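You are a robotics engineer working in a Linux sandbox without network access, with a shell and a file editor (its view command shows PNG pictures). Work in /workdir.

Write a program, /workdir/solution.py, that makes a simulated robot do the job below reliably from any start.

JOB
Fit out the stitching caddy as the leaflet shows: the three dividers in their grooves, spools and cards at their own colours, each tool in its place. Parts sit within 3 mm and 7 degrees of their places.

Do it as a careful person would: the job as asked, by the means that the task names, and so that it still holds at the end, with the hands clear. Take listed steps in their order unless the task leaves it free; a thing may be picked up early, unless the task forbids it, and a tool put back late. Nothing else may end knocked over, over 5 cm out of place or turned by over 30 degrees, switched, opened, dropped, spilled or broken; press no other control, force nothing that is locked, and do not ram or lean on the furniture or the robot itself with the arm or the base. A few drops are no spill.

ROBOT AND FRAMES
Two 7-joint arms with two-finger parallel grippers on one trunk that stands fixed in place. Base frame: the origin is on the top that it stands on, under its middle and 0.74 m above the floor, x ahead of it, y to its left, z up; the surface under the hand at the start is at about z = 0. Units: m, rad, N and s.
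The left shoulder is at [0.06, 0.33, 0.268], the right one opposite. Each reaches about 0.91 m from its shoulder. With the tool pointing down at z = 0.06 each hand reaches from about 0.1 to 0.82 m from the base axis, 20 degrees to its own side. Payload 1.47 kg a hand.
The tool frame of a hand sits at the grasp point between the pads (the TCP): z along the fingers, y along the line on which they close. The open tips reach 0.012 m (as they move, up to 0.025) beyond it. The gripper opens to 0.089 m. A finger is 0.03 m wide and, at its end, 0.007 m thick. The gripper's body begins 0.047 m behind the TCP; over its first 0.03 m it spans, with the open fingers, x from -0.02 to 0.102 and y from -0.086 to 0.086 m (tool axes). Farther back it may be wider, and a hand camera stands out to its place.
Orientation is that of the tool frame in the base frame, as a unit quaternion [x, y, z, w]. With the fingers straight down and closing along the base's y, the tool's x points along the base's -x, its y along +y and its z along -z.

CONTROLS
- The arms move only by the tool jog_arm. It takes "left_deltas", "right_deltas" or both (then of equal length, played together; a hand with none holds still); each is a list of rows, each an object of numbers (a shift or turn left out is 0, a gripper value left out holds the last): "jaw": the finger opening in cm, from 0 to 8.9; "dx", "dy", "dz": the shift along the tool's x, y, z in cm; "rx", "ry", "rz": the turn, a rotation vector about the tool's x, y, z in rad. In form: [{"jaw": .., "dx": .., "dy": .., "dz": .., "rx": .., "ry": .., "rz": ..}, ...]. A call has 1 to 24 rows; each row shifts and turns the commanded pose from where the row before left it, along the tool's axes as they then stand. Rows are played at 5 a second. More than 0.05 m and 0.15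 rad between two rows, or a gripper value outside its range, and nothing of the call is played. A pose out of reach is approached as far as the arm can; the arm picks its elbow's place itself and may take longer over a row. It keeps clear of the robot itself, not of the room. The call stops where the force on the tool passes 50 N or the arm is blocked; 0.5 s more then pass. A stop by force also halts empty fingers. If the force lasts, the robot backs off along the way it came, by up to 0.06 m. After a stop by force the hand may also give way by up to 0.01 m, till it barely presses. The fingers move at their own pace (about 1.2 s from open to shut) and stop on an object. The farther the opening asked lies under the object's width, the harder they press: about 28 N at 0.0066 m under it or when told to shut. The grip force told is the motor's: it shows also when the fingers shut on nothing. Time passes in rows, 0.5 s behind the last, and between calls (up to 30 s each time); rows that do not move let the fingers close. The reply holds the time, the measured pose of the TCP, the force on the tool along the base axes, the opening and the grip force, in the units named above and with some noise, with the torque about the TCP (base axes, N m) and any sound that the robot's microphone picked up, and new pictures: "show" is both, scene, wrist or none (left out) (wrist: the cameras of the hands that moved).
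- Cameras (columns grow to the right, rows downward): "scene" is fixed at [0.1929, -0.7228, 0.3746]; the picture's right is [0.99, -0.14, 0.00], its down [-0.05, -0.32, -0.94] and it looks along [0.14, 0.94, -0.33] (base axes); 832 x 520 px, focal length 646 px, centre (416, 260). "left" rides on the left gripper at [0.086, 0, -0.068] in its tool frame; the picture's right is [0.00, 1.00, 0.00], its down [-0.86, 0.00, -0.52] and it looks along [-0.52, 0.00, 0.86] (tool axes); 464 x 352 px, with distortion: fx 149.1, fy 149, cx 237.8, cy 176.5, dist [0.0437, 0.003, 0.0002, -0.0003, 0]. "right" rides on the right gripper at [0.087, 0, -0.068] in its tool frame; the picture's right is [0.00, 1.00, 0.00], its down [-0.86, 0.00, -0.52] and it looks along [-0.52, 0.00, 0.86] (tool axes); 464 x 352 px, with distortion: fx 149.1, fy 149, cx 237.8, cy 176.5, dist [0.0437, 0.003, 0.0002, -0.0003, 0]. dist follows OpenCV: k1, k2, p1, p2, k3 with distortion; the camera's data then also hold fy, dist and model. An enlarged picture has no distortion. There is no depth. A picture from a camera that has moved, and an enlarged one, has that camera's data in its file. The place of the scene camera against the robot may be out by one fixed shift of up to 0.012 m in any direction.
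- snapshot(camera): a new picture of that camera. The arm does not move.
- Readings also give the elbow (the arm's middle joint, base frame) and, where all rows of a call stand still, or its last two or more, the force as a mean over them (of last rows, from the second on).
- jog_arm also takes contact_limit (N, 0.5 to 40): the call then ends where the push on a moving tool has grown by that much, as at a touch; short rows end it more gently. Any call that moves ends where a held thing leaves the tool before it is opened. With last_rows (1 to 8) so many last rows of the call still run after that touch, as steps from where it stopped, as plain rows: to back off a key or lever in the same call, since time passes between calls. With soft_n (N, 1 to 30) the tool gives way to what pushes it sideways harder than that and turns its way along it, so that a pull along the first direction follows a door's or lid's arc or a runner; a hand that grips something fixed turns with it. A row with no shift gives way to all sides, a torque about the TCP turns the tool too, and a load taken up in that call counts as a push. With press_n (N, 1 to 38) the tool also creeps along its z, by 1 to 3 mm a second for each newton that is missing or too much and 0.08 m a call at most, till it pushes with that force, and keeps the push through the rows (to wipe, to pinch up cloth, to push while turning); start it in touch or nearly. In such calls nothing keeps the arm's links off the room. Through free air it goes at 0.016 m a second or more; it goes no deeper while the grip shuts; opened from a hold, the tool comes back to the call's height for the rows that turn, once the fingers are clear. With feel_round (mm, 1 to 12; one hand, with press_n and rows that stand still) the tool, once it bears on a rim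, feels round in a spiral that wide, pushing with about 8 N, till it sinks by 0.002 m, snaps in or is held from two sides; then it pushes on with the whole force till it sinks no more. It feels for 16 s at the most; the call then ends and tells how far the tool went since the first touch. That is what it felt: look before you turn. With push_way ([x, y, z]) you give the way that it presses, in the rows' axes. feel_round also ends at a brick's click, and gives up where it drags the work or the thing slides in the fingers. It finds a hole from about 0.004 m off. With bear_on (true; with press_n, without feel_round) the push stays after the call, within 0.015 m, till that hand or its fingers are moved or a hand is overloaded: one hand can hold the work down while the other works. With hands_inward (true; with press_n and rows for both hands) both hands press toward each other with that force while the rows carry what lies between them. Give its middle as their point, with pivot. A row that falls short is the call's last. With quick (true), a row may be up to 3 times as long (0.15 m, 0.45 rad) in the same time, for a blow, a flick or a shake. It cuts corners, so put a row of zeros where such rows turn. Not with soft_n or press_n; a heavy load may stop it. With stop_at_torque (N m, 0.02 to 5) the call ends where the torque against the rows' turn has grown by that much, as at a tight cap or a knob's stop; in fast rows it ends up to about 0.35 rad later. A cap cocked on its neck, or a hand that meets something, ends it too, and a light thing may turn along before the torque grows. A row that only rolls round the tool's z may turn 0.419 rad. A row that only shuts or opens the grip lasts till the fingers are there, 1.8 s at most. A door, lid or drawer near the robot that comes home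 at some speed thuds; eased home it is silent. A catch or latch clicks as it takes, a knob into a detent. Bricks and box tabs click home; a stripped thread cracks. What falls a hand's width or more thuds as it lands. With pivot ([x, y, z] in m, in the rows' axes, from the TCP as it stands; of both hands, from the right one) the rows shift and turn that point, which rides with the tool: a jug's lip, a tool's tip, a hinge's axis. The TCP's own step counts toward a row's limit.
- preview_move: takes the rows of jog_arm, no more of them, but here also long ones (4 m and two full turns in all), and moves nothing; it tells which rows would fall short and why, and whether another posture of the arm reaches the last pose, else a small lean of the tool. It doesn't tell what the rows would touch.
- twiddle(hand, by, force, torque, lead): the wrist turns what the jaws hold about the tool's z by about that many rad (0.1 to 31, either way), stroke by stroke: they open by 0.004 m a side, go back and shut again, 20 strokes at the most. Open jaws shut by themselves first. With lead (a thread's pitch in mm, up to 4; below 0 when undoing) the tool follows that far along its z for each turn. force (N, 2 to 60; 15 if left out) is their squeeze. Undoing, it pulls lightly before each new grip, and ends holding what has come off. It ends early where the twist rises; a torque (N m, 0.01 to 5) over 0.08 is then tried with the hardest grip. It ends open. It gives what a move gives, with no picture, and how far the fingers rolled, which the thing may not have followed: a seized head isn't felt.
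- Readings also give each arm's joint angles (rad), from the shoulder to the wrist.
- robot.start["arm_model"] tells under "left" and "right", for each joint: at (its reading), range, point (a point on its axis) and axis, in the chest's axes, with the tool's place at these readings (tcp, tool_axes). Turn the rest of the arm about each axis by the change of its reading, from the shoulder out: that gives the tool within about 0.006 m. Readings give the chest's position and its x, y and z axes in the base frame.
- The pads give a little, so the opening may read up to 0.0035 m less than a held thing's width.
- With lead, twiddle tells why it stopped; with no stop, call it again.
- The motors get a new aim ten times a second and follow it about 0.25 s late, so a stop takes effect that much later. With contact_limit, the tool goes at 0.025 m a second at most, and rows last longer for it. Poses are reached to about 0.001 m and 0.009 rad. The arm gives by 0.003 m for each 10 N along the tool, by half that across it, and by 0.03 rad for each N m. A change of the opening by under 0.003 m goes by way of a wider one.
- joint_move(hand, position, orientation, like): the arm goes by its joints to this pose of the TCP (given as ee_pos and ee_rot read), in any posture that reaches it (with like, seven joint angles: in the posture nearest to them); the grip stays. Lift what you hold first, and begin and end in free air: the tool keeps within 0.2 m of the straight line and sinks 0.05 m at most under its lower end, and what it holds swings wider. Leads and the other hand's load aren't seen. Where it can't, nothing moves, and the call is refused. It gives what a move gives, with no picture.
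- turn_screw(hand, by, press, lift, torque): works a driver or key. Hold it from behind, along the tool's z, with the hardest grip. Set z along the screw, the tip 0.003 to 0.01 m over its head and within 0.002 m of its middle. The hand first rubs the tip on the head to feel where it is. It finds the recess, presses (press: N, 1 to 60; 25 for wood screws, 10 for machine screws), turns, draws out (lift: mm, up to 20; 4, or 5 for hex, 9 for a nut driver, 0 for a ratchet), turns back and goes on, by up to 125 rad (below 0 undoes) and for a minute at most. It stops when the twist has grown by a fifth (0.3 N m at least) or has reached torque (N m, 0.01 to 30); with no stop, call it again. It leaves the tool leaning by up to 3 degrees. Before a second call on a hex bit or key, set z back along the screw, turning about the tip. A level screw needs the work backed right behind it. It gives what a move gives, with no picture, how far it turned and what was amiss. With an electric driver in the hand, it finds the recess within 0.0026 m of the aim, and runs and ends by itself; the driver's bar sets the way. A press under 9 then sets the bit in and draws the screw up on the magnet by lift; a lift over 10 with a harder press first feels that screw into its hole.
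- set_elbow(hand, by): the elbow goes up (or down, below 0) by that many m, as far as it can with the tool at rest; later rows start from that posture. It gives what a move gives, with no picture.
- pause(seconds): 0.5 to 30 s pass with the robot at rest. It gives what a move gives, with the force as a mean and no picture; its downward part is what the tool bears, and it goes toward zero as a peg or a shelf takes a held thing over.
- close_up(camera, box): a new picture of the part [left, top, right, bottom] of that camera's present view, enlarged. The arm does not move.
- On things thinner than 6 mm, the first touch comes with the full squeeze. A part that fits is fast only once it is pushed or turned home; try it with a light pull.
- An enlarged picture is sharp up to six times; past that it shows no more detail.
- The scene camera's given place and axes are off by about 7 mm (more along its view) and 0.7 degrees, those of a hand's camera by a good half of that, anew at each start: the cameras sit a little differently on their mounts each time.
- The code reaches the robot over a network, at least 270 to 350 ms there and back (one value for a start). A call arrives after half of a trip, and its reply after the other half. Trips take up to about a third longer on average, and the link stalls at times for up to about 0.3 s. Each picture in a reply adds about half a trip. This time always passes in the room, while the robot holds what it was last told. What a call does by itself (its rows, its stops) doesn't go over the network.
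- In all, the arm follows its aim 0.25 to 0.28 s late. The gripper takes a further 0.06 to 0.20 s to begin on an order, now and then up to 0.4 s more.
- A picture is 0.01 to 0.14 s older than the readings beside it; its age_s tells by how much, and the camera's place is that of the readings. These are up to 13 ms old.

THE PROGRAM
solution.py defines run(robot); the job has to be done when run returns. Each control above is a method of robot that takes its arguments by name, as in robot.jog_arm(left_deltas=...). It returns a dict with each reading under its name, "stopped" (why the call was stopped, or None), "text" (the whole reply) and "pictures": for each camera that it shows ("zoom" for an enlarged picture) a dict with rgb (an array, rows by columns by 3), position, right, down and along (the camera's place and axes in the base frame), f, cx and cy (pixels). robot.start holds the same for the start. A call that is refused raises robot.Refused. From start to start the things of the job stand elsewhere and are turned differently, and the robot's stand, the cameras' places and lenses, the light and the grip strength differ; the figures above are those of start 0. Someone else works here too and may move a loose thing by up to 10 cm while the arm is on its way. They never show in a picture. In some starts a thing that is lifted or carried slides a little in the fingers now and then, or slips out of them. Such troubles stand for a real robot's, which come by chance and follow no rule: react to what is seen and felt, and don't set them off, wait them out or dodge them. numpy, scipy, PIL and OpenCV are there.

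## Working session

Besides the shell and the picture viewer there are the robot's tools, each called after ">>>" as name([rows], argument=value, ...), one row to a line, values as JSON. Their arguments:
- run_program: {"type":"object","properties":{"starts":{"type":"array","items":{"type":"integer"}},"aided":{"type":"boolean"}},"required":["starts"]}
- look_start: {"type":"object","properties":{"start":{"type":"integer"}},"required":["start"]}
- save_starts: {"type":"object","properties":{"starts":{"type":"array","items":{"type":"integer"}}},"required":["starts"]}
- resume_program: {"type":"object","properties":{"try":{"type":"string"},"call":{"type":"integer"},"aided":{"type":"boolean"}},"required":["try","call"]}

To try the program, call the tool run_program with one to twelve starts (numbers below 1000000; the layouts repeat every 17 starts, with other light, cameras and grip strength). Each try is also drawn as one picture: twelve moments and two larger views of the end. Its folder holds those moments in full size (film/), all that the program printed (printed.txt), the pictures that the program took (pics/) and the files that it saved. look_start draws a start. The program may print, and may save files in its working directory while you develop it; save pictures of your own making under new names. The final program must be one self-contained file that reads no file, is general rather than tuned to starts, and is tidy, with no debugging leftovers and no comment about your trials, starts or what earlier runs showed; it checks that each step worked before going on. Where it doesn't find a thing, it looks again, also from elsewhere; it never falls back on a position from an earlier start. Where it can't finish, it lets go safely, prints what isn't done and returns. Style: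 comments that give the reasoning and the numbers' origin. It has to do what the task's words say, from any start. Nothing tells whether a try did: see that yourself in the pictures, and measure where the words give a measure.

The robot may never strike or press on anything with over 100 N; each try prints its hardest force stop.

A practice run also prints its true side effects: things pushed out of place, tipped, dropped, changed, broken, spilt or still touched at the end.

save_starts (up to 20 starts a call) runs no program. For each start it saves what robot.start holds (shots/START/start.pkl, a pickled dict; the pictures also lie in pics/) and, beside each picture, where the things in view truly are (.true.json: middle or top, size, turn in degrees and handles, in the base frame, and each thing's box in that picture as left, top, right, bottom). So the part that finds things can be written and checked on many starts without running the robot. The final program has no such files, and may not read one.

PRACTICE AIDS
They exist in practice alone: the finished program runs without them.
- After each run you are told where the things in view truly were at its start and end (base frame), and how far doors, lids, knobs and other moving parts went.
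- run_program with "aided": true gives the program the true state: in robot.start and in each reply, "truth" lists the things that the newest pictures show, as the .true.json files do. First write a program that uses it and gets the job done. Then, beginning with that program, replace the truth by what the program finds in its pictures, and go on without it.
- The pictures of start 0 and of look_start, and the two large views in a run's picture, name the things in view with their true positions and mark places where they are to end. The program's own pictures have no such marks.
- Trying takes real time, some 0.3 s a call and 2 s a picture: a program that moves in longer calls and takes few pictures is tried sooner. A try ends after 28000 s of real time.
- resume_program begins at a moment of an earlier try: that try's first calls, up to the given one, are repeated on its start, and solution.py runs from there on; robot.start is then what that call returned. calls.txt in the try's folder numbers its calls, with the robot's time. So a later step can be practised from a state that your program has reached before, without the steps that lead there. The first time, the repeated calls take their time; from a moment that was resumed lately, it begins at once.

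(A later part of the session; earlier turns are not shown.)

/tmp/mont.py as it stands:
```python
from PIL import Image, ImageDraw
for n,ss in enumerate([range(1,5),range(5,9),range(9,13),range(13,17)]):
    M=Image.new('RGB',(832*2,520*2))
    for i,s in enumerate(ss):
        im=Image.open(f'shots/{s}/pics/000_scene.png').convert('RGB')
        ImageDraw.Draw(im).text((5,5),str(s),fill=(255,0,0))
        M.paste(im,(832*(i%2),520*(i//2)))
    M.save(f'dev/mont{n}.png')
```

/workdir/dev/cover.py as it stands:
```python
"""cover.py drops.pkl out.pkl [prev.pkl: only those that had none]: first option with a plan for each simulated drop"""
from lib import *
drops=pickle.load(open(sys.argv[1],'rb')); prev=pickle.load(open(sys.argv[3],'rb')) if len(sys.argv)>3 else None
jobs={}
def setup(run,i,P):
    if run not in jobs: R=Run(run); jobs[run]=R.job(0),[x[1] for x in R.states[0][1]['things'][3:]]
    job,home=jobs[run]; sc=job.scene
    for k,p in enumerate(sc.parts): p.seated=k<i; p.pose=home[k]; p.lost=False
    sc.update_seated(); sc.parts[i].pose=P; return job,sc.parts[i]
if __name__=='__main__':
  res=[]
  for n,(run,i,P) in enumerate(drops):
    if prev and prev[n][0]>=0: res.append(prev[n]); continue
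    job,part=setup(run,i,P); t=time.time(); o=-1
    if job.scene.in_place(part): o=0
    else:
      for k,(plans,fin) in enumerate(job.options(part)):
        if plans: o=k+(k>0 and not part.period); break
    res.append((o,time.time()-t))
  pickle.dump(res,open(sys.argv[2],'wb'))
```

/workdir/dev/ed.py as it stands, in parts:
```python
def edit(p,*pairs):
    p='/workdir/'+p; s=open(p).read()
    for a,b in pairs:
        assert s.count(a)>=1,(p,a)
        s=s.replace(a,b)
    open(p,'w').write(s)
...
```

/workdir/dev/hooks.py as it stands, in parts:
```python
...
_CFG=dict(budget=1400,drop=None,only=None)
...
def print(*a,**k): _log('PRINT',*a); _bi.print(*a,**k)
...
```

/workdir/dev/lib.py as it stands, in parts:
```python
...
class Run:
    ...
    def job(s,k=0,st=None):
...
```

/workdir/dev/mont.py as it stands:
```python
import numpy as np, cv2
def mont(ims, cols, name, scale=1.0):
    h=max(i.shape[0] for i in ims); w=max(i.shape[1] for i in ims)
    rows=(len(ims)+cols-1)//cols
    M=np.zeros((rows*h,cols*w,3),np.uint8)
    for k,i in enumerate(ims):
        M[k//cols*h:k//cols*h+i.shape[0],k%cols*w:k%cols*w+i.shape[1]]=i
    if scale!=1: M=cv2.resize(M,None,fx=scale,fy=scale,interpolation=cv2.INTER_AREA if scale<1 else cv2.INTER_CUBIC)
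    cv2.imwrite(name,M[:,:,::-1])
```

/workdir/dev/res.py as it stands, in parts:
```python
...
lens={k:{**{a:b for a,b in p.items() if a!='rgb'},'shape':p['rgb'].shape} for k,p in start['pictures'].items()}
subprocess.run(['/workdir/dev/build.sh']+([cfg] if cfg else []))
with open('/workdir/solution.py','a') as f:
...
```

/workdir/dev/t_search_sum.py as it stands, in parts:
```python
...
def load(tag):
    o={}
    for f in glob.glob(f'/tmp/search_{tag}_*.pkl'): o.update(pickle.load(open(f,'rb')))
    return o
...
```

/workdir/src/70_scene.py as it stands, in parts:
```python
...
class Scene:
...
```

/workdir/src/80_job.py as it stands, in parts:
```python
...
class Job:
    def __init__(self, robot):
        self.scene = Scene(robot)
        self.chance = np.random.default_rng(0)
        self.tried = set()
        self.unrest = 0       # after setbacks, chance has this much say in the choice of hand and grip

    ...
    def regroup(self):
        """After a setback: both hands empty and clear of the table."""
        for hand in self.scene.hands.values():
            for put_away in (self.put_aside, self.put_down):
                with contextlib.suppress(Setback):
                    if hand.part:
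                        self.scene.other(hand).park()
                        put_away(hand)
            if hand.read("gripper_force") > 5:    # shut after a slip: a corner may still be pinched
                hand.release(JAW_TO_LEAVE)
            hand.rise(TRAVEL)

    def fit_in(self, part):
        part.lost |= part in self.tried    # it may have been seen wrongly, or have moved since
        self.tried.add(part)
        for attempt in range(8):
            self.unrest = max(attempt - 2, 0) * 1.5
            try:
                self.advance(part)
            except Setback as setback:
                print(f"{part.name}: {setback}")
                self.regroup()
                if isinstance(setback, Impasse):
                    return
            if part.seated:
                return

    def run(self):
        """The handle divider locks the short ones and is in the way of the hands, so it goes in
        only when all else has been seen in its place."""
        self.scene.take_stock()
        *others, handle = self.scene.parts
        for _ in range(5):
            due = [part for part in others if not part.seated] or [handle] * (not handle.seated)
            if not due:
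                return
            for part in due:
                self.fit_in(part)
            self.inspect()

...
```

```bash
cd /workdir; cat dev/hooks.py; cat dev/build.sh
```

```text
# ======================= development hooks (not part of the program) =======================
import pickle as _pk, time as _time, traceback as _tb, os as _os, builtins as _bi
_LOG=open('log.txt','w'); _REC=[]; _N=[0]; _T0=_time.process_time(); _TRUTH={}
_CFG=dict(budget=1400,drop=None,only=None)
def _cpu(): return round(_time.process_time()-_T0)
def _log(*a): _LOG.write(f'[{len(_REC)}] '+' '.join(str(x) for x in a)+'\n'); _LOG.flush()
def print(*a,**k): _log('PRINT',*a); _bi.print(*a,**k)
def _r(x,n=1,k=1000): return np.round(np.asarray(x,float)*k,n).tolist()
def _p(P): return f'{_r(P[:3,3])} rot {_r(np.degrees(rotation_of(P)),1,1)}'
class _Budget(BaseException): pass
def _kind(thing): return {'spool':'spool','card':'card'}.get(thing.name.split()[-1],thing.name)
def _true(thing,at=None):
    at=thing.middle if at is None else at
    ts=[t for t in _TRUTH.get('now',[]) if _kind(thing) in t['name'] and 'centre' in t]
    if not ts: return ''
    t=min(ts,key=lambda t:np.linalg.norm(t['centre']-at)); return f"TRUE off {_r(t['centre']-at)} tilt {t['tilt']} yaw {t['yaw']}"
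class _Rec:
    def __init__(s,robot): s._r=robot; s.start=robot.start; s.Refused=robot.Refused
    def __getattr__(s,name):
        def call(**kw):
            if len(_REC)>_CFG['budget']: raise _Budget()
            try: r=getattr(s._r,name)(**kw)
            except s.Refused as e: _REC.append((name,kw,('refused',str(e)))); _log(name,'REFUSED',str(e)[:200]); raise
            c={k:v for k,v in r.items() if k not in('pictures','arm_model')}
            c['pictures']={k:{**p,'rgb':cv2.imencode('.png',np.asarray(p['rgb']))[1]} for k,p in (r.get('pictures') or {}).items()}
            _REC.append((name,kw,c))
            if name=='close_up' and r.get('truth'): _TRUTH['now']=r['truth']
            if name in('jog_arm','joint_move'):
                h=kw.get('hand') or ('left' if 'left_deltas' in kw else 'right')
                _log(name[:3],h[0],len(kw.get(h+'_deltas',[])),{k:v for k,v in kw.items() if k in('contact_limit','press_n','soft_n','feel_round')} or '','t',r['clock'],_r(r[h+'_ee_pos']),'F',r[h+'_wrist_force'],'o',_r(r[h+'_opening']),r[h+'_gripper_force'],'q7',r[h+'_joint angles'][6],('STOP '+r['stopped'][:(40 if 'as much as was asked' in r['stopped'] else 300)]) if r['stopped'] else '',('SOUND '+str(r['sound'])) if r.get('sound') else '')
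                if r['stopped'] and 'as much as was asked' not in r['stopped']: _log('   TEXT',[l for l in r['text'].split('\n') if not l.startswith(('left','right','chest','clock'))])
            elif name=='preview_move' and 'fall short' in r['text']: _log('preview',r['text'][:230].replace('\n',' '))
            return r
        return call
def _overlay(v,bodies,others,text):
    im=cv2.resize(v.rgb,None,fx=1.5,fy=1.5,interpolation=cv2.INTER_CUBIC)
    for b in bodies:
        P,_,sh=b.shape.all_edges(carry(inverse(b.pose),v.pose[:3,3])); P=carry(b.pose,P[sh]); px,ins=v.project(P)
        k=np.flatnonzero(ins); k=k[~v.hidden(P[k],{*bodies,*others})]
        for u in px[k]: cv2.circle(im,tuple(np.round(((u+0.5)*1.5-0.5)*8).astype(int)),7,(0,255,255),-1,cv2.LINE_AA,3)
    cv2.putText(im,text,(4,16),0,0.55,(255,0,0),2); return im
_FITS=[]; _SEARCHES=[]; _STATES=[]; _JOB=[]; _AIR=[]
_vinit=View.__init__
def _vi(s,*a,**k): _vinit(s,*a,**k); s.idx=len(_REC)-1
View.__init__=_vi
def _vd(v): return dict(idx=v.idx,cam=v.camera.pose.copy(),table=getattr(v.camera,'table',None),tool=v.fingers.pose,opening=float(np.abs(v.fingers.shape.corners[:8,1]).min()*2000))
def _state(sc): return dict(n=len(_REC),things=[(t.name,None if t.pose is None else t.pose.copy(),t.lost,getattr(t,'seated',None)) for t in [sc.caddy,sc.divider_rack,sc.card_rack,*sc.parts]],home=[p.home for p in sc.parts],cams={k:(h.camera.pose.copy(),getattr(h.camera,'table',None),h.trim) for k,h in sc.hands.items()},air=_AIR[0] if _AIR else None,leaflets=[l.pose for l in sc.leaflets])
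def _keep(views,thing,name,q,P,doubt,others):
    _N[0]+=1
    _FITS.append(dict(n=_N[0],name=name,q=q,start=P,pose=thing.pose.copy(),doubt=doubt,views=[_vd(v) for v in views],others=[(getattr(o,'name',''),o.pose.copy()) for o in others]))
    _os.makedirs('ov',exist_ok=True); cv2.imwrite(f'ov/{_N[0]:03d}.jpg',_overlay(views[-1],[thing],others,f'{_N[0]} {name} {q:.2f}')[:,:,::-1])
_lock=lock_on
def lock_on(views,thing,doubt,others=(),tries=4,**kw):
    P=thing.pose.copy(); q=_lock(views,thing,doubt,others,tries,**kw)
    if tries>1 and views:
        name=getattr(thing,'name','trial'); _keep(views,thing,name,q,P,doubt,others)
        _log(f'  fit#{_N[0]}',name,f'q={q:.2f}',f'col={colour_score(views,thing.shape,thing.pose[None],0.05)[0]:.2f}','moved',_p(inverse(P)@thing.pose),_true(thing) if name!='trial' else '')
    return q
_met=edges_met
def edges_met(views,thing,others): q=_met(views,thing,others); _log('  met',f'{q:.2f}'); return q
def _wrap(cls,name,after=None,before=None):
    f=getattr(cls,name)
    def g(self,*a,**k):
        if before: before(self,*a,**k)
        r=f(self,*a,**k)
        if after: after(self,r,*a,**k)
        return r
    setattr(cls,name,g)
def _found(sc,r,part,views,*a,**k):
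    _log('  search',part.name,len(views),[(round(float(m),2),round(q,2),_r(carry(p,part.shape.middle),0),round(math.degrees(tilt_of(p)))) for m,q,p in r[:4]],'cpu',_cpu(),_true(part,carry(r[0].pose,part.shape.middle)) if r else '')
    _SEARCHES.append(dict(n=len(_REC),name=part.name,index=sc.parts.index(part),views=[_vd(v) for v in views],found=[tuple(f) for f in r],state=_state(sc)))
    if r and views and len(views)<6: _keep(views,Body(part.shape,r[0].pose),'found '+part.name,r[0].share,r[0].pose,None,sc.known(part)); _log(f'  fit#{_N[0]} found q={r[0].share:.2f}')
_wrap(Scene,'findings',_found)
_wrap(Scene,'calibrate',lambda s,r,h,*a:_log('CAL',h.side,r,_p(h.camera.pose),'caddy',_p(s.caddy.pose)))
_wrap(Scene,'locate',lambda s,r,t,*a:_log('LOC',t.name,r,_p(t.pose) if t.pose is not None else '','cpu',_cpu()))
_wrap(Scene,'locate_leaflets',lambda s,r,*a:_log('LOC leaflets',[_p(l.pose) for l in s.leaflets],'cpu',_cpu()))
_wrap(Scene,'map_free_air',lambda s,r,*a:_AIR.append(np.packbits(s.free_air)))
def _plan(s,r,p):
    r,f=r
    if not r: return _log('PLAN',p.name,'none','0','push','cpu',_cpu())
    k=r.start@r.grip.tool
    _log('PLAN',p.name,r.hand.side,round(r.cost,2),f.__name__,'pick',_r(k[:3,3],0),_r(r.hand.polar(k),2,1),'place',_r(r.place[:3,3],0),_r(r.hand.polar(r.place),2,1),'z',_r(k[:3,2],2,1),_r(r.place[:3,2],2,1),'gap',r.grip.gap,'w',_r(r.grip.width),'gc',round(r.grip.cost,1),'cpu',_cpu())
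_wrap(Job,'choose',_plan,before=lambda s,p,*a:_STATES.append((p.name,_state(s.scene))))
_wrap(Job,'pushes',lambda s,r,p:_log('PUSHES',len(r),[(h.side,o,_r(a[:3,3],0),_r(b[:3,3],0)) for h,o,a,b in r[:2]],'cpu',_cpu()))
_wrap(Job,'fit_in',before=lambda s,p:_log('=====',p.name,'cpu',_cpu()))
_wrap(Job,'inspect',before=lambda s:_log('=====','inspect','cpu',_cpu()))
_wrap(Job,'__init__',lambda s,r,*a:_JOB.append(s))
_wrap(Scene,'sits',lambda s,r,p,*a:_log('SITS',p.name,r,_r(np.linalg.norm(p.middle-carry(s.seat(p),p.shape.middle))),round(math.degrees(tilt_of(p.pose)),1)))
_wrap(Job,'sight',lambda s,r,h,*a,**k:_log('  miss',_r(s.miss(h),2),'in hand',_p(h.in_hand@pose(axes=DOWN)),_true(h.part)))
_wrap(Job,'line_up',lambda s,r,h,*a:_log('  lined',_r(s.miss(h),2)))
# letting go on the way, to practise finding and taking up what has fallen
_DROPPED=set(); _carry_over=Job.carry_over
def _co(self,hand,place):
    part=hand.part; cfg=_CFG['drop']
    if not cfg or id(part) in _DROPPED or not any(w in part.name for w in _CFG.get('drops',[''])): return _carry_over(self,hand,place)
    _DROPPED.add(id(part)); rng=np.random.default_rng(int(abs(self.scene.caddy.pose[0,3])*1e6)+len(_DROPPED))
    if rng.random()>cfg: return _carry_over(self,hand,place)
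    move=hand.move
    def cut(*poses,touch=None,**k):
        if touch or len(poses)<2: return move(*poses,touch=touch,**k)
        hand.move=move; steps=hand.steps(poses,0.02,0.09); n=max(1,int(len(steps)*rng.uniform(0.1,1.0)))
        while n>20: hand.jog(steps[:18]); steps=steps[18:]; n-=18
        steps=steps[:n+2]; rows=hand.rows(steps); rs=rows[f'{hand.side}_deltas']
        rs[max(0,n-2)]['jaw']=hand.grip.width*100+0.6
        _log('DROP',part.name); hand.part=None; hand.note(hand.robot.jog_arm(**rows),steps[-1]); hand.part=None; part.pose=hand.tool@hand.in_hand; part.lost=True
        raise Setback('let go for practice')
    hand.move=cut
    try: return _carry_over(self,hand,place)
    finally: hand.__dict__.pop('move',None)
Job.carry_over=_co
_RESUME=[]; _stock=Scene.take_stock
def _take(sc):
    if not _RESUME: return _stock(sc)
    name,st,_=_RESUME[0]
    for t,(n,p,lost,seated) in zip([sc.caddy,sc.divider_rack,sc.card_rack,*sc.parts],st['things']): t.pose,t.lost,t.seated=p,lost or (n==name and not seated and _CFG.get('refind',True)),seated
    for side,h in sc.hands.items(): h.camera.pose,h.camera.table,h.trim=st['cams'][side]
    sc.free_air=np.unpackbits(st['air']).reshape(sc.free_air.shape)>0; _AIR.append(st['air'])
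    for t,p in zip(sc.parts,st['home']): t.home=p
    for p in st.get('leaflets',[]): l=Thing('leaflet',leaflet_shape(),'paper',2*math.pi); l.pose,l.lost=p,False; sc.leaflets.append(l)
Scene.take_stock=_take
_fit_in=Job.fit_in
def _fi(job,part):
    if _CFG['only'] and not any(w in part.name for w in _CFG['only']): return
    r=_fit_in(job,part)
    if _CFG.get('count'):
        _CFG['count']-=1
        if not _CFG['count']: raise _Budget()
    return r
Job.fit_in=_fi
_run=run
def run(robot):
    r=_Rec(robot)
    if _RESUME:
        r.start={**r.pause(seconds=0.5),'pictures':{k:{**p,'rgb':np.zeros(p['shape'],np.uint8)} for k,p in _RESUME[0][2].items()}}
    try: _run(r)
    except _Budget: _log('BUDGET'); _bi.print('budget')
    except Exception: _log(_tb.format_exc()); _bi.print(_tb.format_exc()[-900:])
    finally:
        st={k:v for k,v in r.start.items()}
        _pk.dump((st,_REC),open('rec.pkl','wb')); _pk.dump((_FITS,_STATES),open('fits.pkl','wb')); _pk.dump(_SEARCHES,open('searches.pkl','wb'))
        import resource as _rs; _log('END cpu',_cpu(),'MB',_rs.getrusage(_rs.RUSAGE_SELF).ru_maxrss//1000)
#!/bin/bash
cd /workdir
if [ "$1" = final ]; then cat src/*.py > solution.py; else cat src/*.py dev/hooks.py > solution.py; [ -n "$1" ] && echo "_CFG.update($1)" >> solution.py; fi
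python3 -m py_compile solution.py && wc -l solution.py; rm -rf __pycache__
```

```bash
cd /workdir; cat dev/t_block.py; echo ------; cat dev/t_push.py; echo -----; cat dev/lib.py | head -80; for f in /tmp/s0.txt /tmp/s1.txt; do wc -l $f; done; ls -la /tmp/*.pkl
```

```text
from cover import *
for n,(run,i,P) in enumerate(drops):
    if prev[n][0]>=0: continue
    job,part=setup(run,i,P); sc=job.scene; line=f'{n} {part.name} {run[9:]}:'; st=part.pose@part.alike; fam=list(makeshift_grips(part)); t=time.time()
    def free(): return sum(any(job.ends(part,f[-1],st,f[-1].gap).values()) for f in fam)
    f=free(); line+=f' grips {f} {time.time()-t:.0f}s'
    if not f:
        for o in sorted([o for o in sc.parts if o.seated],key=lambda o:cKDTree(o.cloud).query(part.cloud)[0].min())[:3]:
            o.lost=True; f=free(); o.lost=False
            out=any(any(job.ends(o,g,o.pose@o.alike,g.gap).values()) for g in top_grips(o))
            line+=f' | {o.name} {f} {out}'
    print(line,flush=True)
------
from cover import *
from drop import simulate
rng=np.random.default_rng(0)
for n,(run,i,P) in enumerate(drops):
    if prev[n][0]>=0: continue
    job,part=setup(run,i,P); line=f'{n} {part.name} {run[9:]}:'
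    for k in range(4):
        t=time.time(); job.unrest=k*1.5; ps=job.pushes(part)
        if not ps: line+=f' no push ({len(job.scene.slides(part))} slides)'; break
        h,o,a,b=ps[0]; before=part.middle; part.pose=simulate(part,part.pose,np.zeros(3),np.zeros(3),job.scene.known(part),rng,T=3.5,push=(gripper_shape(round(o/MM),False),a,b))
        line+=f' [{len(ps)} o{o} {math.dist(a[:3,3],b[:3,3])*1000:.0f}->{math.dist(before,part.middle)*1000:.0f} {time.time()-t:.0f}s]'
        st=part.pose@part.alike
        if any(any(job.ends(part,f[-1],st,f[-1].gap).values()) for f in makeshift_grips(part)): line+=' FREE'; break
    print(line,flush=True)
-----
import pickle,glob,json,sys,re,time,os
for f in sorted(glob.glob('/workdir/src/*.py')): exec(compile(open(f).read(),f,'exec'))
from mont import mont
def draw(v,bodies,others=(),scale=2,col=(0,255,255),im=None):
    if im is None: im=cv2.resize(v.rgb,None,fx=scale,fy=scale,interpolation=cv2.INTER_CUBIC)
    for b in bodies:
        P,_,sh=b.shape.all_edges(carry(inverse(b.pose),v.pose[:3,3])); P=carry(b.pose,P[sh]); px,ins=v.project(P)
        k=np.flatnonzero(ins); k=k[~v.hidden(P[k],{*bodies,*others})]
        for u in px[k]: cv2.circle(im,tuple(np.round(((u+0.5)*scale-0.5)*8).astype(int)),6,col,-1,cv2.LINE_AA,3)
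    return im
class Run:
    """Recorded run: views and states."""
    def __init__(s,name):
        s.start,s.rec=pickle.load(open(f'/workdir/runs/{name}/rec.pkl','rb')); s.fits,s.states=pickle.load(open(f'/workdir/runs/{name}/fits.pkl','rb')); s.name=name
    def view(s,d,cam=None):
        p=s.rec[d['idx']][2]['pictures']['zoom']; p={**p,'rgb':cv2.imdecode(p['rgb'],1)}
        if cam is None: cam=Body(where=d['cam']); cam.table=d['table']
        v=View(p,cam); v.fingers=Body(gripper_shape(round(d['opening']),False),d['tool']); v.idx=d['idx']; return v
    def view_at(s,i,state=-1):
        side=s.rec[i][1]['camera']; cp,tb,_=s.states[state][1]['cams'][side]
        r=next(s.rec[k][2] for k in range(i,-1,-1) if isinstance(s.rec[k][2],dict) and side+'_opening' in s.rec[k][2])
        v=s.view(dict(idx=i,cam=cp,table=tb,opening=r[side+'_opening']*1000,tool=np.eye(4))); v.fingers.pose=v.told@inverse(CAMERA_SEAT); return v
    def job(s,k=0,st=None):
        class R: start=s.start; Refused=ValueError
        job=Job(R()); sc=job.scene; st=st or s.states[k][1]
        for t,(n,p,lost,seated) in zip([sc.caddy,sc.divider_rack,sc.card_rack,*sc.parts],st['things']): t.pose,t.lost=p,lost; t.seated=seated
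        for side,h in sc.hands.items(): h.camera.pose,h.camera.table,h.trim=st['cams'][side]
        if st.get('air') is not None: sc.free_air=np.unpackbits(st['air']).reshape(sc.free_air.shape)>0
        elif st.get('views'):
            vs=[s.view(d,sc.hands[s.rec[d['idx']][1]['camera']].camera) for d in st['views']]
            s0=s.states[0][1]; keep=[(t,t.pose,t.lost) for t in sc.parts]
            for t,(n,p,lost,_) in zip(sc.parts,s0['things'][3:]): t.pose,t.lost=p,lost
            sc.map_free_air(vs)
            for t,p,l in keep: t.pose,t.lost=p,l
        for t,p in zip(sc.parts,st.get('home') or [x[1] for x in s.states[0][1]['things'][3:]]): t.home=p
        for p in st.get('leaflets',[]): l=Thing('leaflet',leaflet_shape(),'paper',2*math.pi); l.pose,l.lost=p,False; sc.leaflets.append(l)
        return job
0 /tmp/s0.txt
0 /tmp/s1.txt
-rw-r--r-- 1 agent agent  2125 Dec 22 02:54 /tmp/c1A.pkl
-rw-r--r-- 1 agent agent  2116 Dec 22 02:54 /tmp/c1B.pkl
-rw-r--r-- 1 agent agent  2119 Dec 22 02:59 /tmp/c2A.pkl
-rw-r--r-- 1 agent agent  2107 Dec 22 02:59 /tmp/c2B.pkl
-rw-r--r-- 1 agent agent  2110 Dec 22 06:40 /tmp/c3A.pkl
-rw-r--r-- 1 agent agent  2101 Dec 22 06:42 /tmp/c3B.pkl
-rw-r--r-- 1 agent agent 26903 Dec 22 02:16 /tmp/dropsA.pkl
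-rw-r--r-- 1 agent agent 26911 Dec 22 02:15 /tmp/dropsB.pkl
-rw-r--r-- 1 agent agent 63149 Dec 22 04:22 /tmp/search_a_0.pkl
-rw-r--r-- 1 agent agent 98864 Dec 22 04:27 /tmp/search_a_1.pkl
-rw-r--r-- 1 agent agent  4594 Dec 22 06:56 /tmp/search_b_0.pkl
-rw-r--r-- 1 agent agent  6948 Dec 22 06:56 /tmp/search_b_1.pkl
-rw-r--r-- 1 agent agent 47765 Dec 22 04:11 /tmp/search_old_0.pkl
-rw-r--r-- 1 agent agent 75800 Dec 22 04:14 /tmp/search_old_1.pkl
```

```bash
cd /workdir; cat src/30_things.py src/35_gripper.py src/10_geometry.py
```

```text
# ---------------------------------------------------------------------------
# The kit, in mm, as measured in enlarged pictures. Each part has its origin in
# the middle of its foot and z up; a flat part lies in its x-z plane. The caddy
# has x along its length, from the spools to the cards.
# ---------------------------------------------------------------------------

FLOOR = 8.0           # top of the caddy's felt
RIM = 35.8            # top of its walls
ROW = 36.0            # the two rows of places lie this far to either side
GROOVE = 38.0         # the short dividers stand this far from the middle
PEGS = {"blue": (-59, -ROW), "green": (-95, -ROW), "yellow": (-59, ROW), "red": (-95, ROW)}
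SLOTS = {"teal": (95, -ROW), "orange": (59, -ROW), "purple": (95, ROW), "pink": (59, ROW)}
RING, CUP, POST = (0, -ROW), (-17, ROW), (18, ROW)
SIDES = (-1, 1)


def caddy_shape():
    shape = Shape()
    long, wide, long_in, wide_in = 119.65, 74.65, 113.2, 68.2
    shape.box((-long_in, long_in), (-wide_in, wide_in), (0, FLOOR), "felt", edges=False)
    for s in SIDES:
        shape.box((-long, long), (s * wide_in, s * wide), (0, RIM), "walnut", edges=False)
        shape.box((s * long_in, s * long), (-wide, wide), (0, RIM), "walnut", edges=False)
        for x, y, z, out in ((long, wide, RIM, s), (long_in, wide_in, RIM, -s), (long_in, wide_in, FLOOR, -s)):
            shape.line((-x, s * y, z), (x, s * y, z), UP, (0, out, 0))
            shape.line((s * x, -y, z), (s * x, y, z), UP, (out, 0, 0))
        for k in SIDES:
            shape.box((s * long_in, s * (long_in - 4)), (k * 3.5, k * 7.45), (FLOOR, RIM), "walnut")
            for x in (-GROOVE, GROOVE):
                shape.box((x + k * 3.5, x + k * 7.45), (s * wide_in, s * (wide_in - 4)), (FLOOR, RIM), "walnut")
    for colour, (x, y) in PEGS.items():
        shape.lathe(x, y, [(11.9, FLOOR, colour), (11.9, FLOOR + 0.2, colour)])
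        shape.lathe(x, y, [(3.1, FLOOR, colour), (3.1, 30.25, colour), (2.15, 32, colour)])
    for colour, (x, y) in SLOTS.items():
        top = 16.6
        for s in SIDES:
            shape.box((x + s * 1.6, x + s * 5.85), (y - 21.9, y + 21.9), (FLOOR, top), colour, edges=False)
            shape.box((x - 5.85, x + 5.85), (y + s * 17.8, y + s * 21.9), (FLOOR, top), colour, edges=False)
            for dx, dy, z, out in ((5.85, 21.9, FLOOR, s), (5.85, 21.9, top, s), (1.6, 17.8, top, -s)):
                shape.line((x + s * dx, y - dy, z), (x + s * dx, y + dy, z), UP, (out, 0, 0))
                shape.line((x - dx, y + s * dy, z), (x + dx, y + s * dy, z), UP, (0, out, 0))
    shape.lathe(*RING, [(23.25, FLOOR, "oak"), (23.25, 15.2, "oak")], bore=19.7)
    shape.lathe(*CUP, [(13.3, FLOOR, "oak"), (13.3, 21.2, "oak")], bore=9.55)
    shape.lathe(*POST, [(r, z, "oak") for r, z in ((9.4, FLOOR), (9.4, 28), (6.1, 28), (6.1, 38.2), (5, 40.2))])
    return shape


def spool_shape(colour):
    return Shape().lathe(0, 0, [(14, 0, "beech"), (14.9, 0.9, "beech"), (14.9, 3, "beech"), (13.5, 4.9, "beech"),
                                (13.5, 34.9, colour), (14.9, 36.8, "beech"), (14.9, 38.9, "beech"),
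                                (14, 39.8, "oak")], bore=4.1)


def pincushion_shape():
    return Shape().lathe(0, 0, [(17.5, 0, "oak"), (18.9, 1.4, "oak"), (18.9, 28, "oak"), (17.85, 29.4, "oak"),
                                (19.2, 35.6, "velvet"), (15.7, 43.5, "velvet"), (13.2, 45.8, "velvet"),
                                (3, 48, "velvet")])


def needle_case_shape():
    return Shape().lathe(0, 0, [(8.0, 0, "enamel"), (8.87, 1.5, "enamel"), (8.87, 46, "enamel"), (8.87, 49, "brass"),
                                (8.87, 62, "enamel"), (6.9, 65, "enamel"), (2, 67, "enamel")])


def thimble_shape():
    return Shape().lathe(0, 0, [(r, z, "steel") for r, z in ((9.7, 0), (9.7, 1.8), (8.95, 2.5), (7.63, 19), (5.7, 21.6))])


def mirrored(half):
    """A whole outline from its right half, which runs from the foot to the top."""
    return half + [(-x, z) for x, z in reversed(half)]


def card_shape(colour):
    floss = [(7.6, -3.8), (12.9, -2.6), (13.8, -0.8), (13.8, 0.8), (12.9, 2.6), (7.6, 3.8)]
    shape = Shape().bundle(mirrored(floss), 12.9, 33.1, colour)
    for tab in ([(15.5, 0), (17, 1.5), (17, 11.1), (13, 12.1)], [(13, 34), (17, 35), (17, 44.5), (15.5, 46)]):
        shape.slab(mirrored(tab), 2.1, "white").outline(mirrored(tab), 2.1)
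    return shape


def short_divider_shape():
    shape = Shape().outline([(-67.3, 0), (67.3, 0), (67.3, 28), (5.35, 28), (3.6, 26.25), (3.6, 13.7),
                             (-3.6, 13.7), (-3.6, 26.25), (-5.35, 28), (-67.3, 28)], 5.9)
    for xs, zs in (((-67.3, 67.3), (0, 13.7)), ((-67.3, -3.6), (13.7, 28)), ((3.6, 67.3), (13.7, 28))):
        shape.box(xs, (-2.95, 2.95), zs, "oak", edges=False)
    return shape


def handle_divider_shape():
    shape = Shape()
    shape.outline(mirrored([(34.5, 0), (34.5, 14.4), (41.5, 14.4), (41.5, 0), (112.4, 0), (112.4, 28), (62, 28),
                            (43, 69), (40.7, 72.8), (34.6, 75.5)]), 5.9)
    shape.outline(mirrored([(23, 61.4), (28, 56.9), (28, 48.4), (23, 43.9)]), 5.9)
    for half in ([(34.5, 0), (34.5, 14.4)], [(112.4, 14.4), (112.4, 28)], [(62, 28), (54.6, 43.9)],
                 [(46.5, 61.4), (40.7, 72.8), (34.6, 75.5)]):
        shape.slab(mirrored(half), 5.9, "oak")
    for s in SIDES:
        shape.slab([(s * 28, 43.9), (s * 54.6, 43.9), (s * 46.5, 61.4), (s * 28, 61.4)], 5.9, "oak")
        shape.box((s * 41.5, s * 112.4), (-2.95, 2.95), (0, 14.4), "oak", edges=False)
    return shape


def rack_shape(length, width, height, colour):
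    return Shape().box((-length / 2, length / 2), (-width / 2, width / 2), (0, height), colour)


def leaflet_shape():
    """A board that leans back on its stand, from the middle of its foot. It is cut into strips, so
    that its height is known from place to place."""
    shape, half, back, top = Shape().box((0, 193), (-210, 210), (0, 1), "paper", edges=False), 210, 141, 265
    for a, b in itertools.pairwise(np.linspace(0, 1, 13)):
        shape.piece([(k * back, s * half, z) for k in (a, b) for s in SIDES for z in (-1, k * top)], "paper")
    corners = [(0, -half, 0), (0, half, 0), (back, half, top), (back, -half, top)]
    for a, b in itertools.pairwise(corners + corners[:1]):
        shape.line(a, b, unit((-top, 0, back)), UP)
    return shape


class Thing(Body):
    """key is the colour to look for; after a turn by period about its z it looks the same (0: round)."""

    def __init__(self, name, shape, key, period):
        super().__init__(shape)
        self.name, self.key, self.period = name, key, period
        self.lost = True      # then its pose, if it has one, is only where it was last seen
        self.placed = None, None

    @property
    def middle(self):
        return carry(self.pose, self.shape.middle)

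    @property
    def cloud(self):
        if self.placed[0] is not self.pose:
            self.placed = self.pose, carry(self.pose, self.shape.cloud)
        return self.placed[1]

    def tipped(self, angle):
        return pose(axes=turn([angle, 0, 0] if self.period else [0, angle, 0]))


class Part(Thing):
    """place: x, y, z and turn of its seat in the caddy. entry: height of the rim that its foot
    meets first, and play: how far it may be off there along its x and y. The pads take it at the
    height hold, where it is width wide."""

    def __init__(self, name, shape, key, period, place, entry, play, hold, width):
        super().__init__(name, shape, key, period)
        x, y, z, yaw = place
        self.seat = upright(x * MM, y * MM, yaw, z * MM)
        self.entry, self.hold, self.width = (entry - z) * MM, hold * MM, width * MM
        self.play = np.array(play) * MM
        self.reversible = name.endswith(("spool", "card"))    # both its ends are alike
        self.seated = False
        self.home = None      # where it stood at the start
        self.misses = 0       # how often in a row the fingers have failed to take it
        # How far it may be off in a slot or on a peg.
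        self.snug = MM * np.array([1, 1, 1, 2 / shape.size, 2 / shape.size, (period > 0) / shape.size])

    @property
    def alike(self):
        """The turns that leave it as it is."""
        count = 2 if self.period else 24
        turns = [upright(0, 0, 2 * math.pi * k / count) for k in range(count)]
        upended = pose(2 * self.shape.middle, turn([0, math.pi, 0]))
        return turns + [spin @ upended for spin in turns if self.reversible]


def parts_in_order():
    """The leaflet's steps: short dividers, spools, cards, tools, and the handle divider last."""
    flat, across = math.pi, math.pi / 2
    parts = [Part("short divider", short_divider_shape(), "oak", flat,
                  (s * GROOVE, 0, FLOOR, across), RIM, (0.9, 0.55), 22, 5.9) for s in SIDES]
    # The pads stay above the caddy's walls on a spool, and above the floss on a card.
    parts += [Part(f"{colour} spool", spool_shape(colour), colour, 0,
                   (*xy, FLOOR, 0), 32, (1.1, 1.1), 37, 29.8) for colour, xy in PEGS.items()]
    parts += [Part(f"{colour} card", card_shape(colour), colour, flat,
                   (*xy, FLOOR, across), 16.6, (1.5, 0.55), 44, 2.1) for colour, xy in SLOTS.items()]
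    return parts + [
        Part("thimble", thimble_shape(), "steel", 0, (*POST, 28, 0), 40.2, (1.5, 1.5), 13, 17.6),
        Part("needle case", needle_case_shape(), "enamel", 0, (*CUP, FLOOR, 0), 21.2, (0.8, 0.8), 54, 17.7),
        Part("pincushion", pincushion_shape(), "velvet", 0, (*RING, FLOOR, 0), 15.2, (0.8, 0.8), 28, 38),
        Part("handle divider", handle_divider_shape(), "oak", flat, (0, 0, FLOOR, 0), RIM, (0.8, 0.55), 64, 5.9)]


# ---------------------------------------------------------------------------
# The gripper, in mm along the tool's axes: the sizes that are given, and what
# each hand's camera shows of its own fingers and of the other hand.
# ---------------------------------------------------------------------------

WIDE_OPEN = 0.089
# Where a hand's camera is said to sit. The camera's place in a picture is steadier
# than the reading of the tool's pose, so the tool's pose is taken from it.
CAMERA_SEAT = pose((0.0865, 0, -0.068), np.array([[0, 1, 0], [-0.8556, 0, -0.5176], [-0.5176, 0, 0.8556]]).T)


def tip_depth(opening):
    """How far the fingertips reach beyond the TCP: the fingers swing on 55 mm links."""
    return (math.sqrt(55 ** 2 - (opening / MM / 2 - 9) ** 2) - 29.9) * MM


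@functools.cache
def gripper_shape(opening_mm, whole=True):
    """The whole hand, or only what its own camera sees of it."""
    shape = Shape()
    pad, tip = opening_mm / 2, tip_depth(opening_mm * MM) / MM
    for s in SIDES:
        shape.box((-15, 15), (s * pad, s * (pad + 7)), (tip - 40, tip), "black")
        shape.box((-9, 9), (s * (pad + 7), s * (pad + 13)), (tip - 40, tip - 11), "black", edges=False)
        link = [(pad + 2, tip - 38), (pad + 18, tip - 38), (55 + opening_mm * 0.42, -42), (pad * 0.5, -55)]
        shape.piece([(x, s * y, z) for x in (-13, 13) for y, z in link], "black")
    shape.box((-27, 27), (-55, 55), (-80, -47), "white", edges=False)
    if whole:
        shape.box((-58, 50), (-55, 55), (-260, -80), "white", edges=False)
        shape.box((27, 104), (-18, 18), (-110, -62), "black", edges=False)
    return shape
import collections
import contextlib
import functools
import itertools
import math
import operator

import cv2
import numpy as np
from scipy.ndimage import grey_opening, maximum_filter, minimum_filter, white_tophat
from scipy.optimize import least_squares
from scipy.spatial import ConvexHull, cKDTree
from scipy.spatial.transform import Rotation

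MM = 1e-3
UP = np.array([0.0, 0.0, 1.0])


# ---------------------------------------------------------------------------
# Poses are 4 x 4 matrices, in metres.
# ---------------------------------------------------------------------------

def pose(position=(0, 0, 0), axes=None):
    matrix = np.eye(4)
    matrix[:3, 3] = position
    if axes is not None:
        matrix[:3, :3] = axes
    return matrix


def turn(vector):
    return Rotation.from_rotvec(vector).as_matrix()


def upright(x, y, yaw=0.0, z=0.0):
    return pose((x, y, z), turn(UP * yaw))


def nudge(six):
    """The pose of a shift (first three numbers) and a rotation vector."""
    return pose(six[:3], turn(six[3:]))


def shifted(where, shift):
    return pose(shift) @ where


def tilt_of(matrix):
    """How far a pose's z is from straight up."""
    return math.acos(np.clip(matrix[2, 2], -1, 1))


def inverse(matrix):
    return pose(-matrix[:3, :3].T @ matrix[:3, 3], matrix[:3, :3].T)


def carry(matrix, points):
    return np.asarray(points) @ matrix[:3, :3].T + matrix[:3, 3]


def rotation_of(matrix):
    return Rotation.from_matrix(matrix[:3, :3]).as_rotvec()


def yaw_of(matrix):
    return math.atan2(matrix[1, 0], matrix[0, 0])


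def unit(vector):
    vector = np.asarray(vector, float)
    return vector / (np.linalg.norm(vector, axis=-1, keepdims=True) + 1e-12)


def batches(items, size):
    return [items[k:k + size] for k in range(0, len(items), size)]


def wrap(angle):
    return (angle + math.pi) % (2 * math.pi) - math.pi
```

```bash
cd /workdir; python3 - <<'EOF'
import sys; sys.path.insert(0,'/workdir/dev')
from ed import *
edit('dev/hooks.py',("rng.uniform(0.1,1.0)","rng.uniform(_CFG.get('lo',0.1),1.0)"))
edit('src/80_job.py',
("""        self.scene = Scene(robot)
""","""        self.scene = Scene(robot)
        self.mishaps = Setback, robot.Refused
"""),
("""                with contextlib.suppress(Setback):""","""                with contextlib.suppress(*self.mishaps):"""),
("""            except Setback as setback:
                print(f"{part.name}: {setback}")
                self.regroup()
                if isinstance(setback, Impasse):
                    return""","""            except self.mishaps as mishap:
                print(f"{part.name}: {mishap}")
                self.regroup()
                if isinstance(mishap, Impasse):
                    return"""),
("for _ in range(5):\n            due","for _ in range(6):\n            due"),
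("""    except Setback as setback:
        print(setback)""","""    except job.mishaps as mishap:
        print(mishap)"""))
EOF
dev/build.sh; python3 dev/names.py; cat dev/cover.py; (cd dev; timeout 500 python3 t_block.py /tmp/dropsA.pkl /tmp/x.pkl /tmp/c3A.pkl; timeout 500 python3 t_block.py /tmp/dropsB.pkl /tmp/x.pkl /tmp/c3B.pkl)
```

```text
2330 solution.py
unused local thickness in slab
unused local upended in alike
unused local across in parts_in_order
unused local link in gripper_shape
unused local by_camera in fit
unused local heights in fallen_poses
unused local view in fallen_poses
unused local rolls in fallen_poses
unused local pitch in fallen_poses
unused local extra in rows
unused local robot in __init__
unused local but in known
unused local colour in genexpr
unused local corners in misfit
unused local probes in crowding
unused local tool in grips_at
unused local width in grips_at
unused local cost in grips_at
unused local gaps in grips_at
unused local part in meeting
unused local where in meeting
unused local hands in handy_places
unused local places in handy_places
unused local load in carry_over
unused local pushed in see_in_hand
unused local pads in see_in_hand
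unused local swing in wiggle
unused []
unused methods []
unknown attributes []
long lines 10
"""cover.py drops.pkl out.pkl [prev.pkl: only those that had none]: first option with a plan for each simulated drop"""
from lib import *
drops=pickle.load(open(sys.argv[1],'rb')); prev=pickle.load(open(sys.argv[3],'rb')) if len(sys.argv)>3 else None
jobs={}
def setup(run,i,P):
    if run not in jobs: R=Run(run); jobs[run]=R.job(0),[x[1] for x in R.states[0][1]['things'][3:]]
    job,home=jobs[run]; sc=job.scene
    for k,p in enumerate(sc.parts): p.seated=k<i; p.pose=home[k]; p.lost=False
    sc.update_seated(); sc.parts[i].pose=P; return job,sc.parts[i]
if __name__=='__main__':
  res=[]
  for n,(run,i,P) in enumerate(drops):
    if prev and prev[n][0]>=0: res.append(prev[n]); continue
    job,part=setup(run,i,P); t=time.time(); o=-1
    if job.scene.in_place(part): o=0
    else:
      for k,(plans,fin) in enumerate(job.options(part)):
        if plans: o=k+(k>0 and not part.period); break
    res.append((o,time.time()-t))
  pickle.dump(res,open(sys.argv[2],'wb'))
38 pincushion 0: grips 0 4s | short divider 64 False | yellow spool 0 False | red spool 0 True
54 yellow spool 1: grips 0 12s | blue spool 12 True | short divider 32 True | green spool 160 True
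61 teal card 1: grips 0 2s | short divider 0 True | short divider 0 True | yellow spool 0 True
63 orange card 1: grips 0 2s | short divider 0 True | teal card 0 True | short divider 0 True
66 purple card 1: grips 0 2s | teal card 8 True | orange card 0 True | short divider 0 True
67 purple card 1: grips 0 2s | teal card 0 True | short divider 0 True | orange card 8 True
68 purple card 1: grips 0 2s | short divider 0 True | teal card 0 True | orange card 0 True
77 needle case 1: grips 0 3s | orange card 0 True | teal card 0 True | purple card 0 True
123 short divider 12: grips 0 4s | short divider 0 True
61 orange card 9: grips 0 5s | teal card 0 True | short divider 8 True | short divider 0 True
70 thimble 9: grips 0 1s | short divider 0 True | short divider 0 True | pink card 0 True
99 orange card 3: grips 0 3s | short divider 0 True | teal card 0 True | short divider 0 True
110 thimble 3: grips 0 3s | purple card 0 True | pink card 0 True | short divider 0 True
116 pincushion 3: grips 0 4s | short divider 5 False | needle case 0 True | thimble 2 False
123 short divider 6: grips 0 5s | short divider 0 True
```

```bash
cd /workdir; cat dev/t_search.py; cat dev/t_search_sum.py; python3 - <<'EOF'
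import pickle
for t in 'ab':
  for k in (0,1): print(t,k,len(pickle.load(open(f'/tmp/search_{t}_{k}.pkl','rb'))))
EOF
```

```text
"""t_search.py tag part/parts: findings on all recorded searches, against the truth."""
from t_fall import *
tag,me,n=sys.argv[1],int(sys.argv[2]),int(sys.argv[3])
cases=[]
for f in sorted(glob.glob('runs/*/searches.pkl')):
    name=f.split('/')[1]
    if name<'016': continue
    S=pickle.load(open(f,'rb')); seen=set()
    for k,s in enumerate(S):
        if 'index' in s and s['views'] and len(s['views'])<=12: cases.append((name,k))
out={}; R=None
for name in sorted({c[0] for c in cases})[me::n]:
    R=Run(name); S=pickle.load(open(f'runs/{name}/searches.pkl','rb')); seen=set()
    for k in [c[1] for c in cases if c[0]==name]:
        s=S[k]
        try: job,sc,part,views=setup(R,s)
        except Exception as e: continue
        kind={'spool':'spool','card':'card'}.get(part.name.split()[-1],part.name)
        tr=truth_of(R,s,kind)
        tr=[t for t in tr if all(math.dist(t['centre'],o.middle)>0.008 for o in sc.known(part) if o in sc.parts)]
        if not tr: continue
        c=np.array(tr[0]['centre']); key=(part.name,tuple(np.round(c/0.004)),len(views)>5)
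        allowed=sc.within_reach
        if len(views)<6:
            if not s['found']: continue
            f=carry(s['found'][0][2],part.shape.middle); c=np.array(min(tr,key=lambda t:math.dist(t['centre'],f))['centre'])
            if math.dist(f,c)>0.04: key=(part.name,'false',len(seen)//4)
            allowed=lambda sp:np.linalg.norm(sp-f[:2],axis=1)<part.shape.size/2+0.015
        if key in seen: continue
        seen.add(key); t0=time.time()
        r=sc.findings(part,views,allowed,12 if len(views)>5 else 200)
        rows=[]
        for x in r:
            m=carry(x.pose,part.shape.middle); t=min(tr,key=lambda t:math.dist(t['centre'],m))
            dt=abs(math.degrees(tilt_of(x.pose))-t['tilt']); 
            if part.reversible: dt=min(dt,abs(180-math.degrees(tilt_of(x.pose))-t['tilt']))
            rows.append((float(x.merit),x.share,math.dist(t['centre'],m)*1000,dt,m))
        out[name,k]=(part.name,len(views),key[1]=='false',rows,time.time()-t0)
        pickle.dump(out,open(f'/tmp/search_{tag}_{me}.pkl','wb'))
import pickle,glob,sys
def load(tag):
    o={}
    for f in glob.glob(f'/tmp/search_{tag}_*.pkl'): o.update(pickle.load(open(f,'rb')))
    return o
def verdict(e):
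    name,n,false,rows,t=e
    if n>5:
        spots=[]
        for m,q,d,dt,p in rows:
            if m>0.03 and all(((p-s)**2).sum()>0.03**2 for s in spots):
                spots.append(p)
                if d<20: return f'rank{len(spots)}'
        return 'MISS'
    acc=sorted([r for r in rows if r[0]>0.06 and r[0]+r[1]>0.75],key=lambda r:-r[0]-r[1])
    if not acc: return 'none' if false else 'MISS'
    return 'ok' if acc[0][2]<4 and acc[0][3]<12 else 'WRONG'
import collections
T=[load(t) for t in sys.argv[1:]]
for t,o in zip(sys.argv[1:],T): print(t,len(o),collections.Counter((e[1]>5,verdict(e)) for e in o.values()),'time',round(sum(e[4] for e in o.values())))
for k in sorted(T[-1]):
    vs=[verdict(o[k]) if k in o else '-' for o in T]
    if any(v not in('ok','rank1','none','-') for v in vs):
        print(k,T[-1][k][0],T[-1][k][1],' || '.join(v+' '+' '.join(f'{r[0]:.2f}/{r[1]:.2f}/{r[2]:.0f}/{r[3]:.0f}' for r in o[k][3][:2]) if k in o else '-' for v,o in zip(vs,T)))
a 0 70
a 1 108
b 0 11
b 1 11
```

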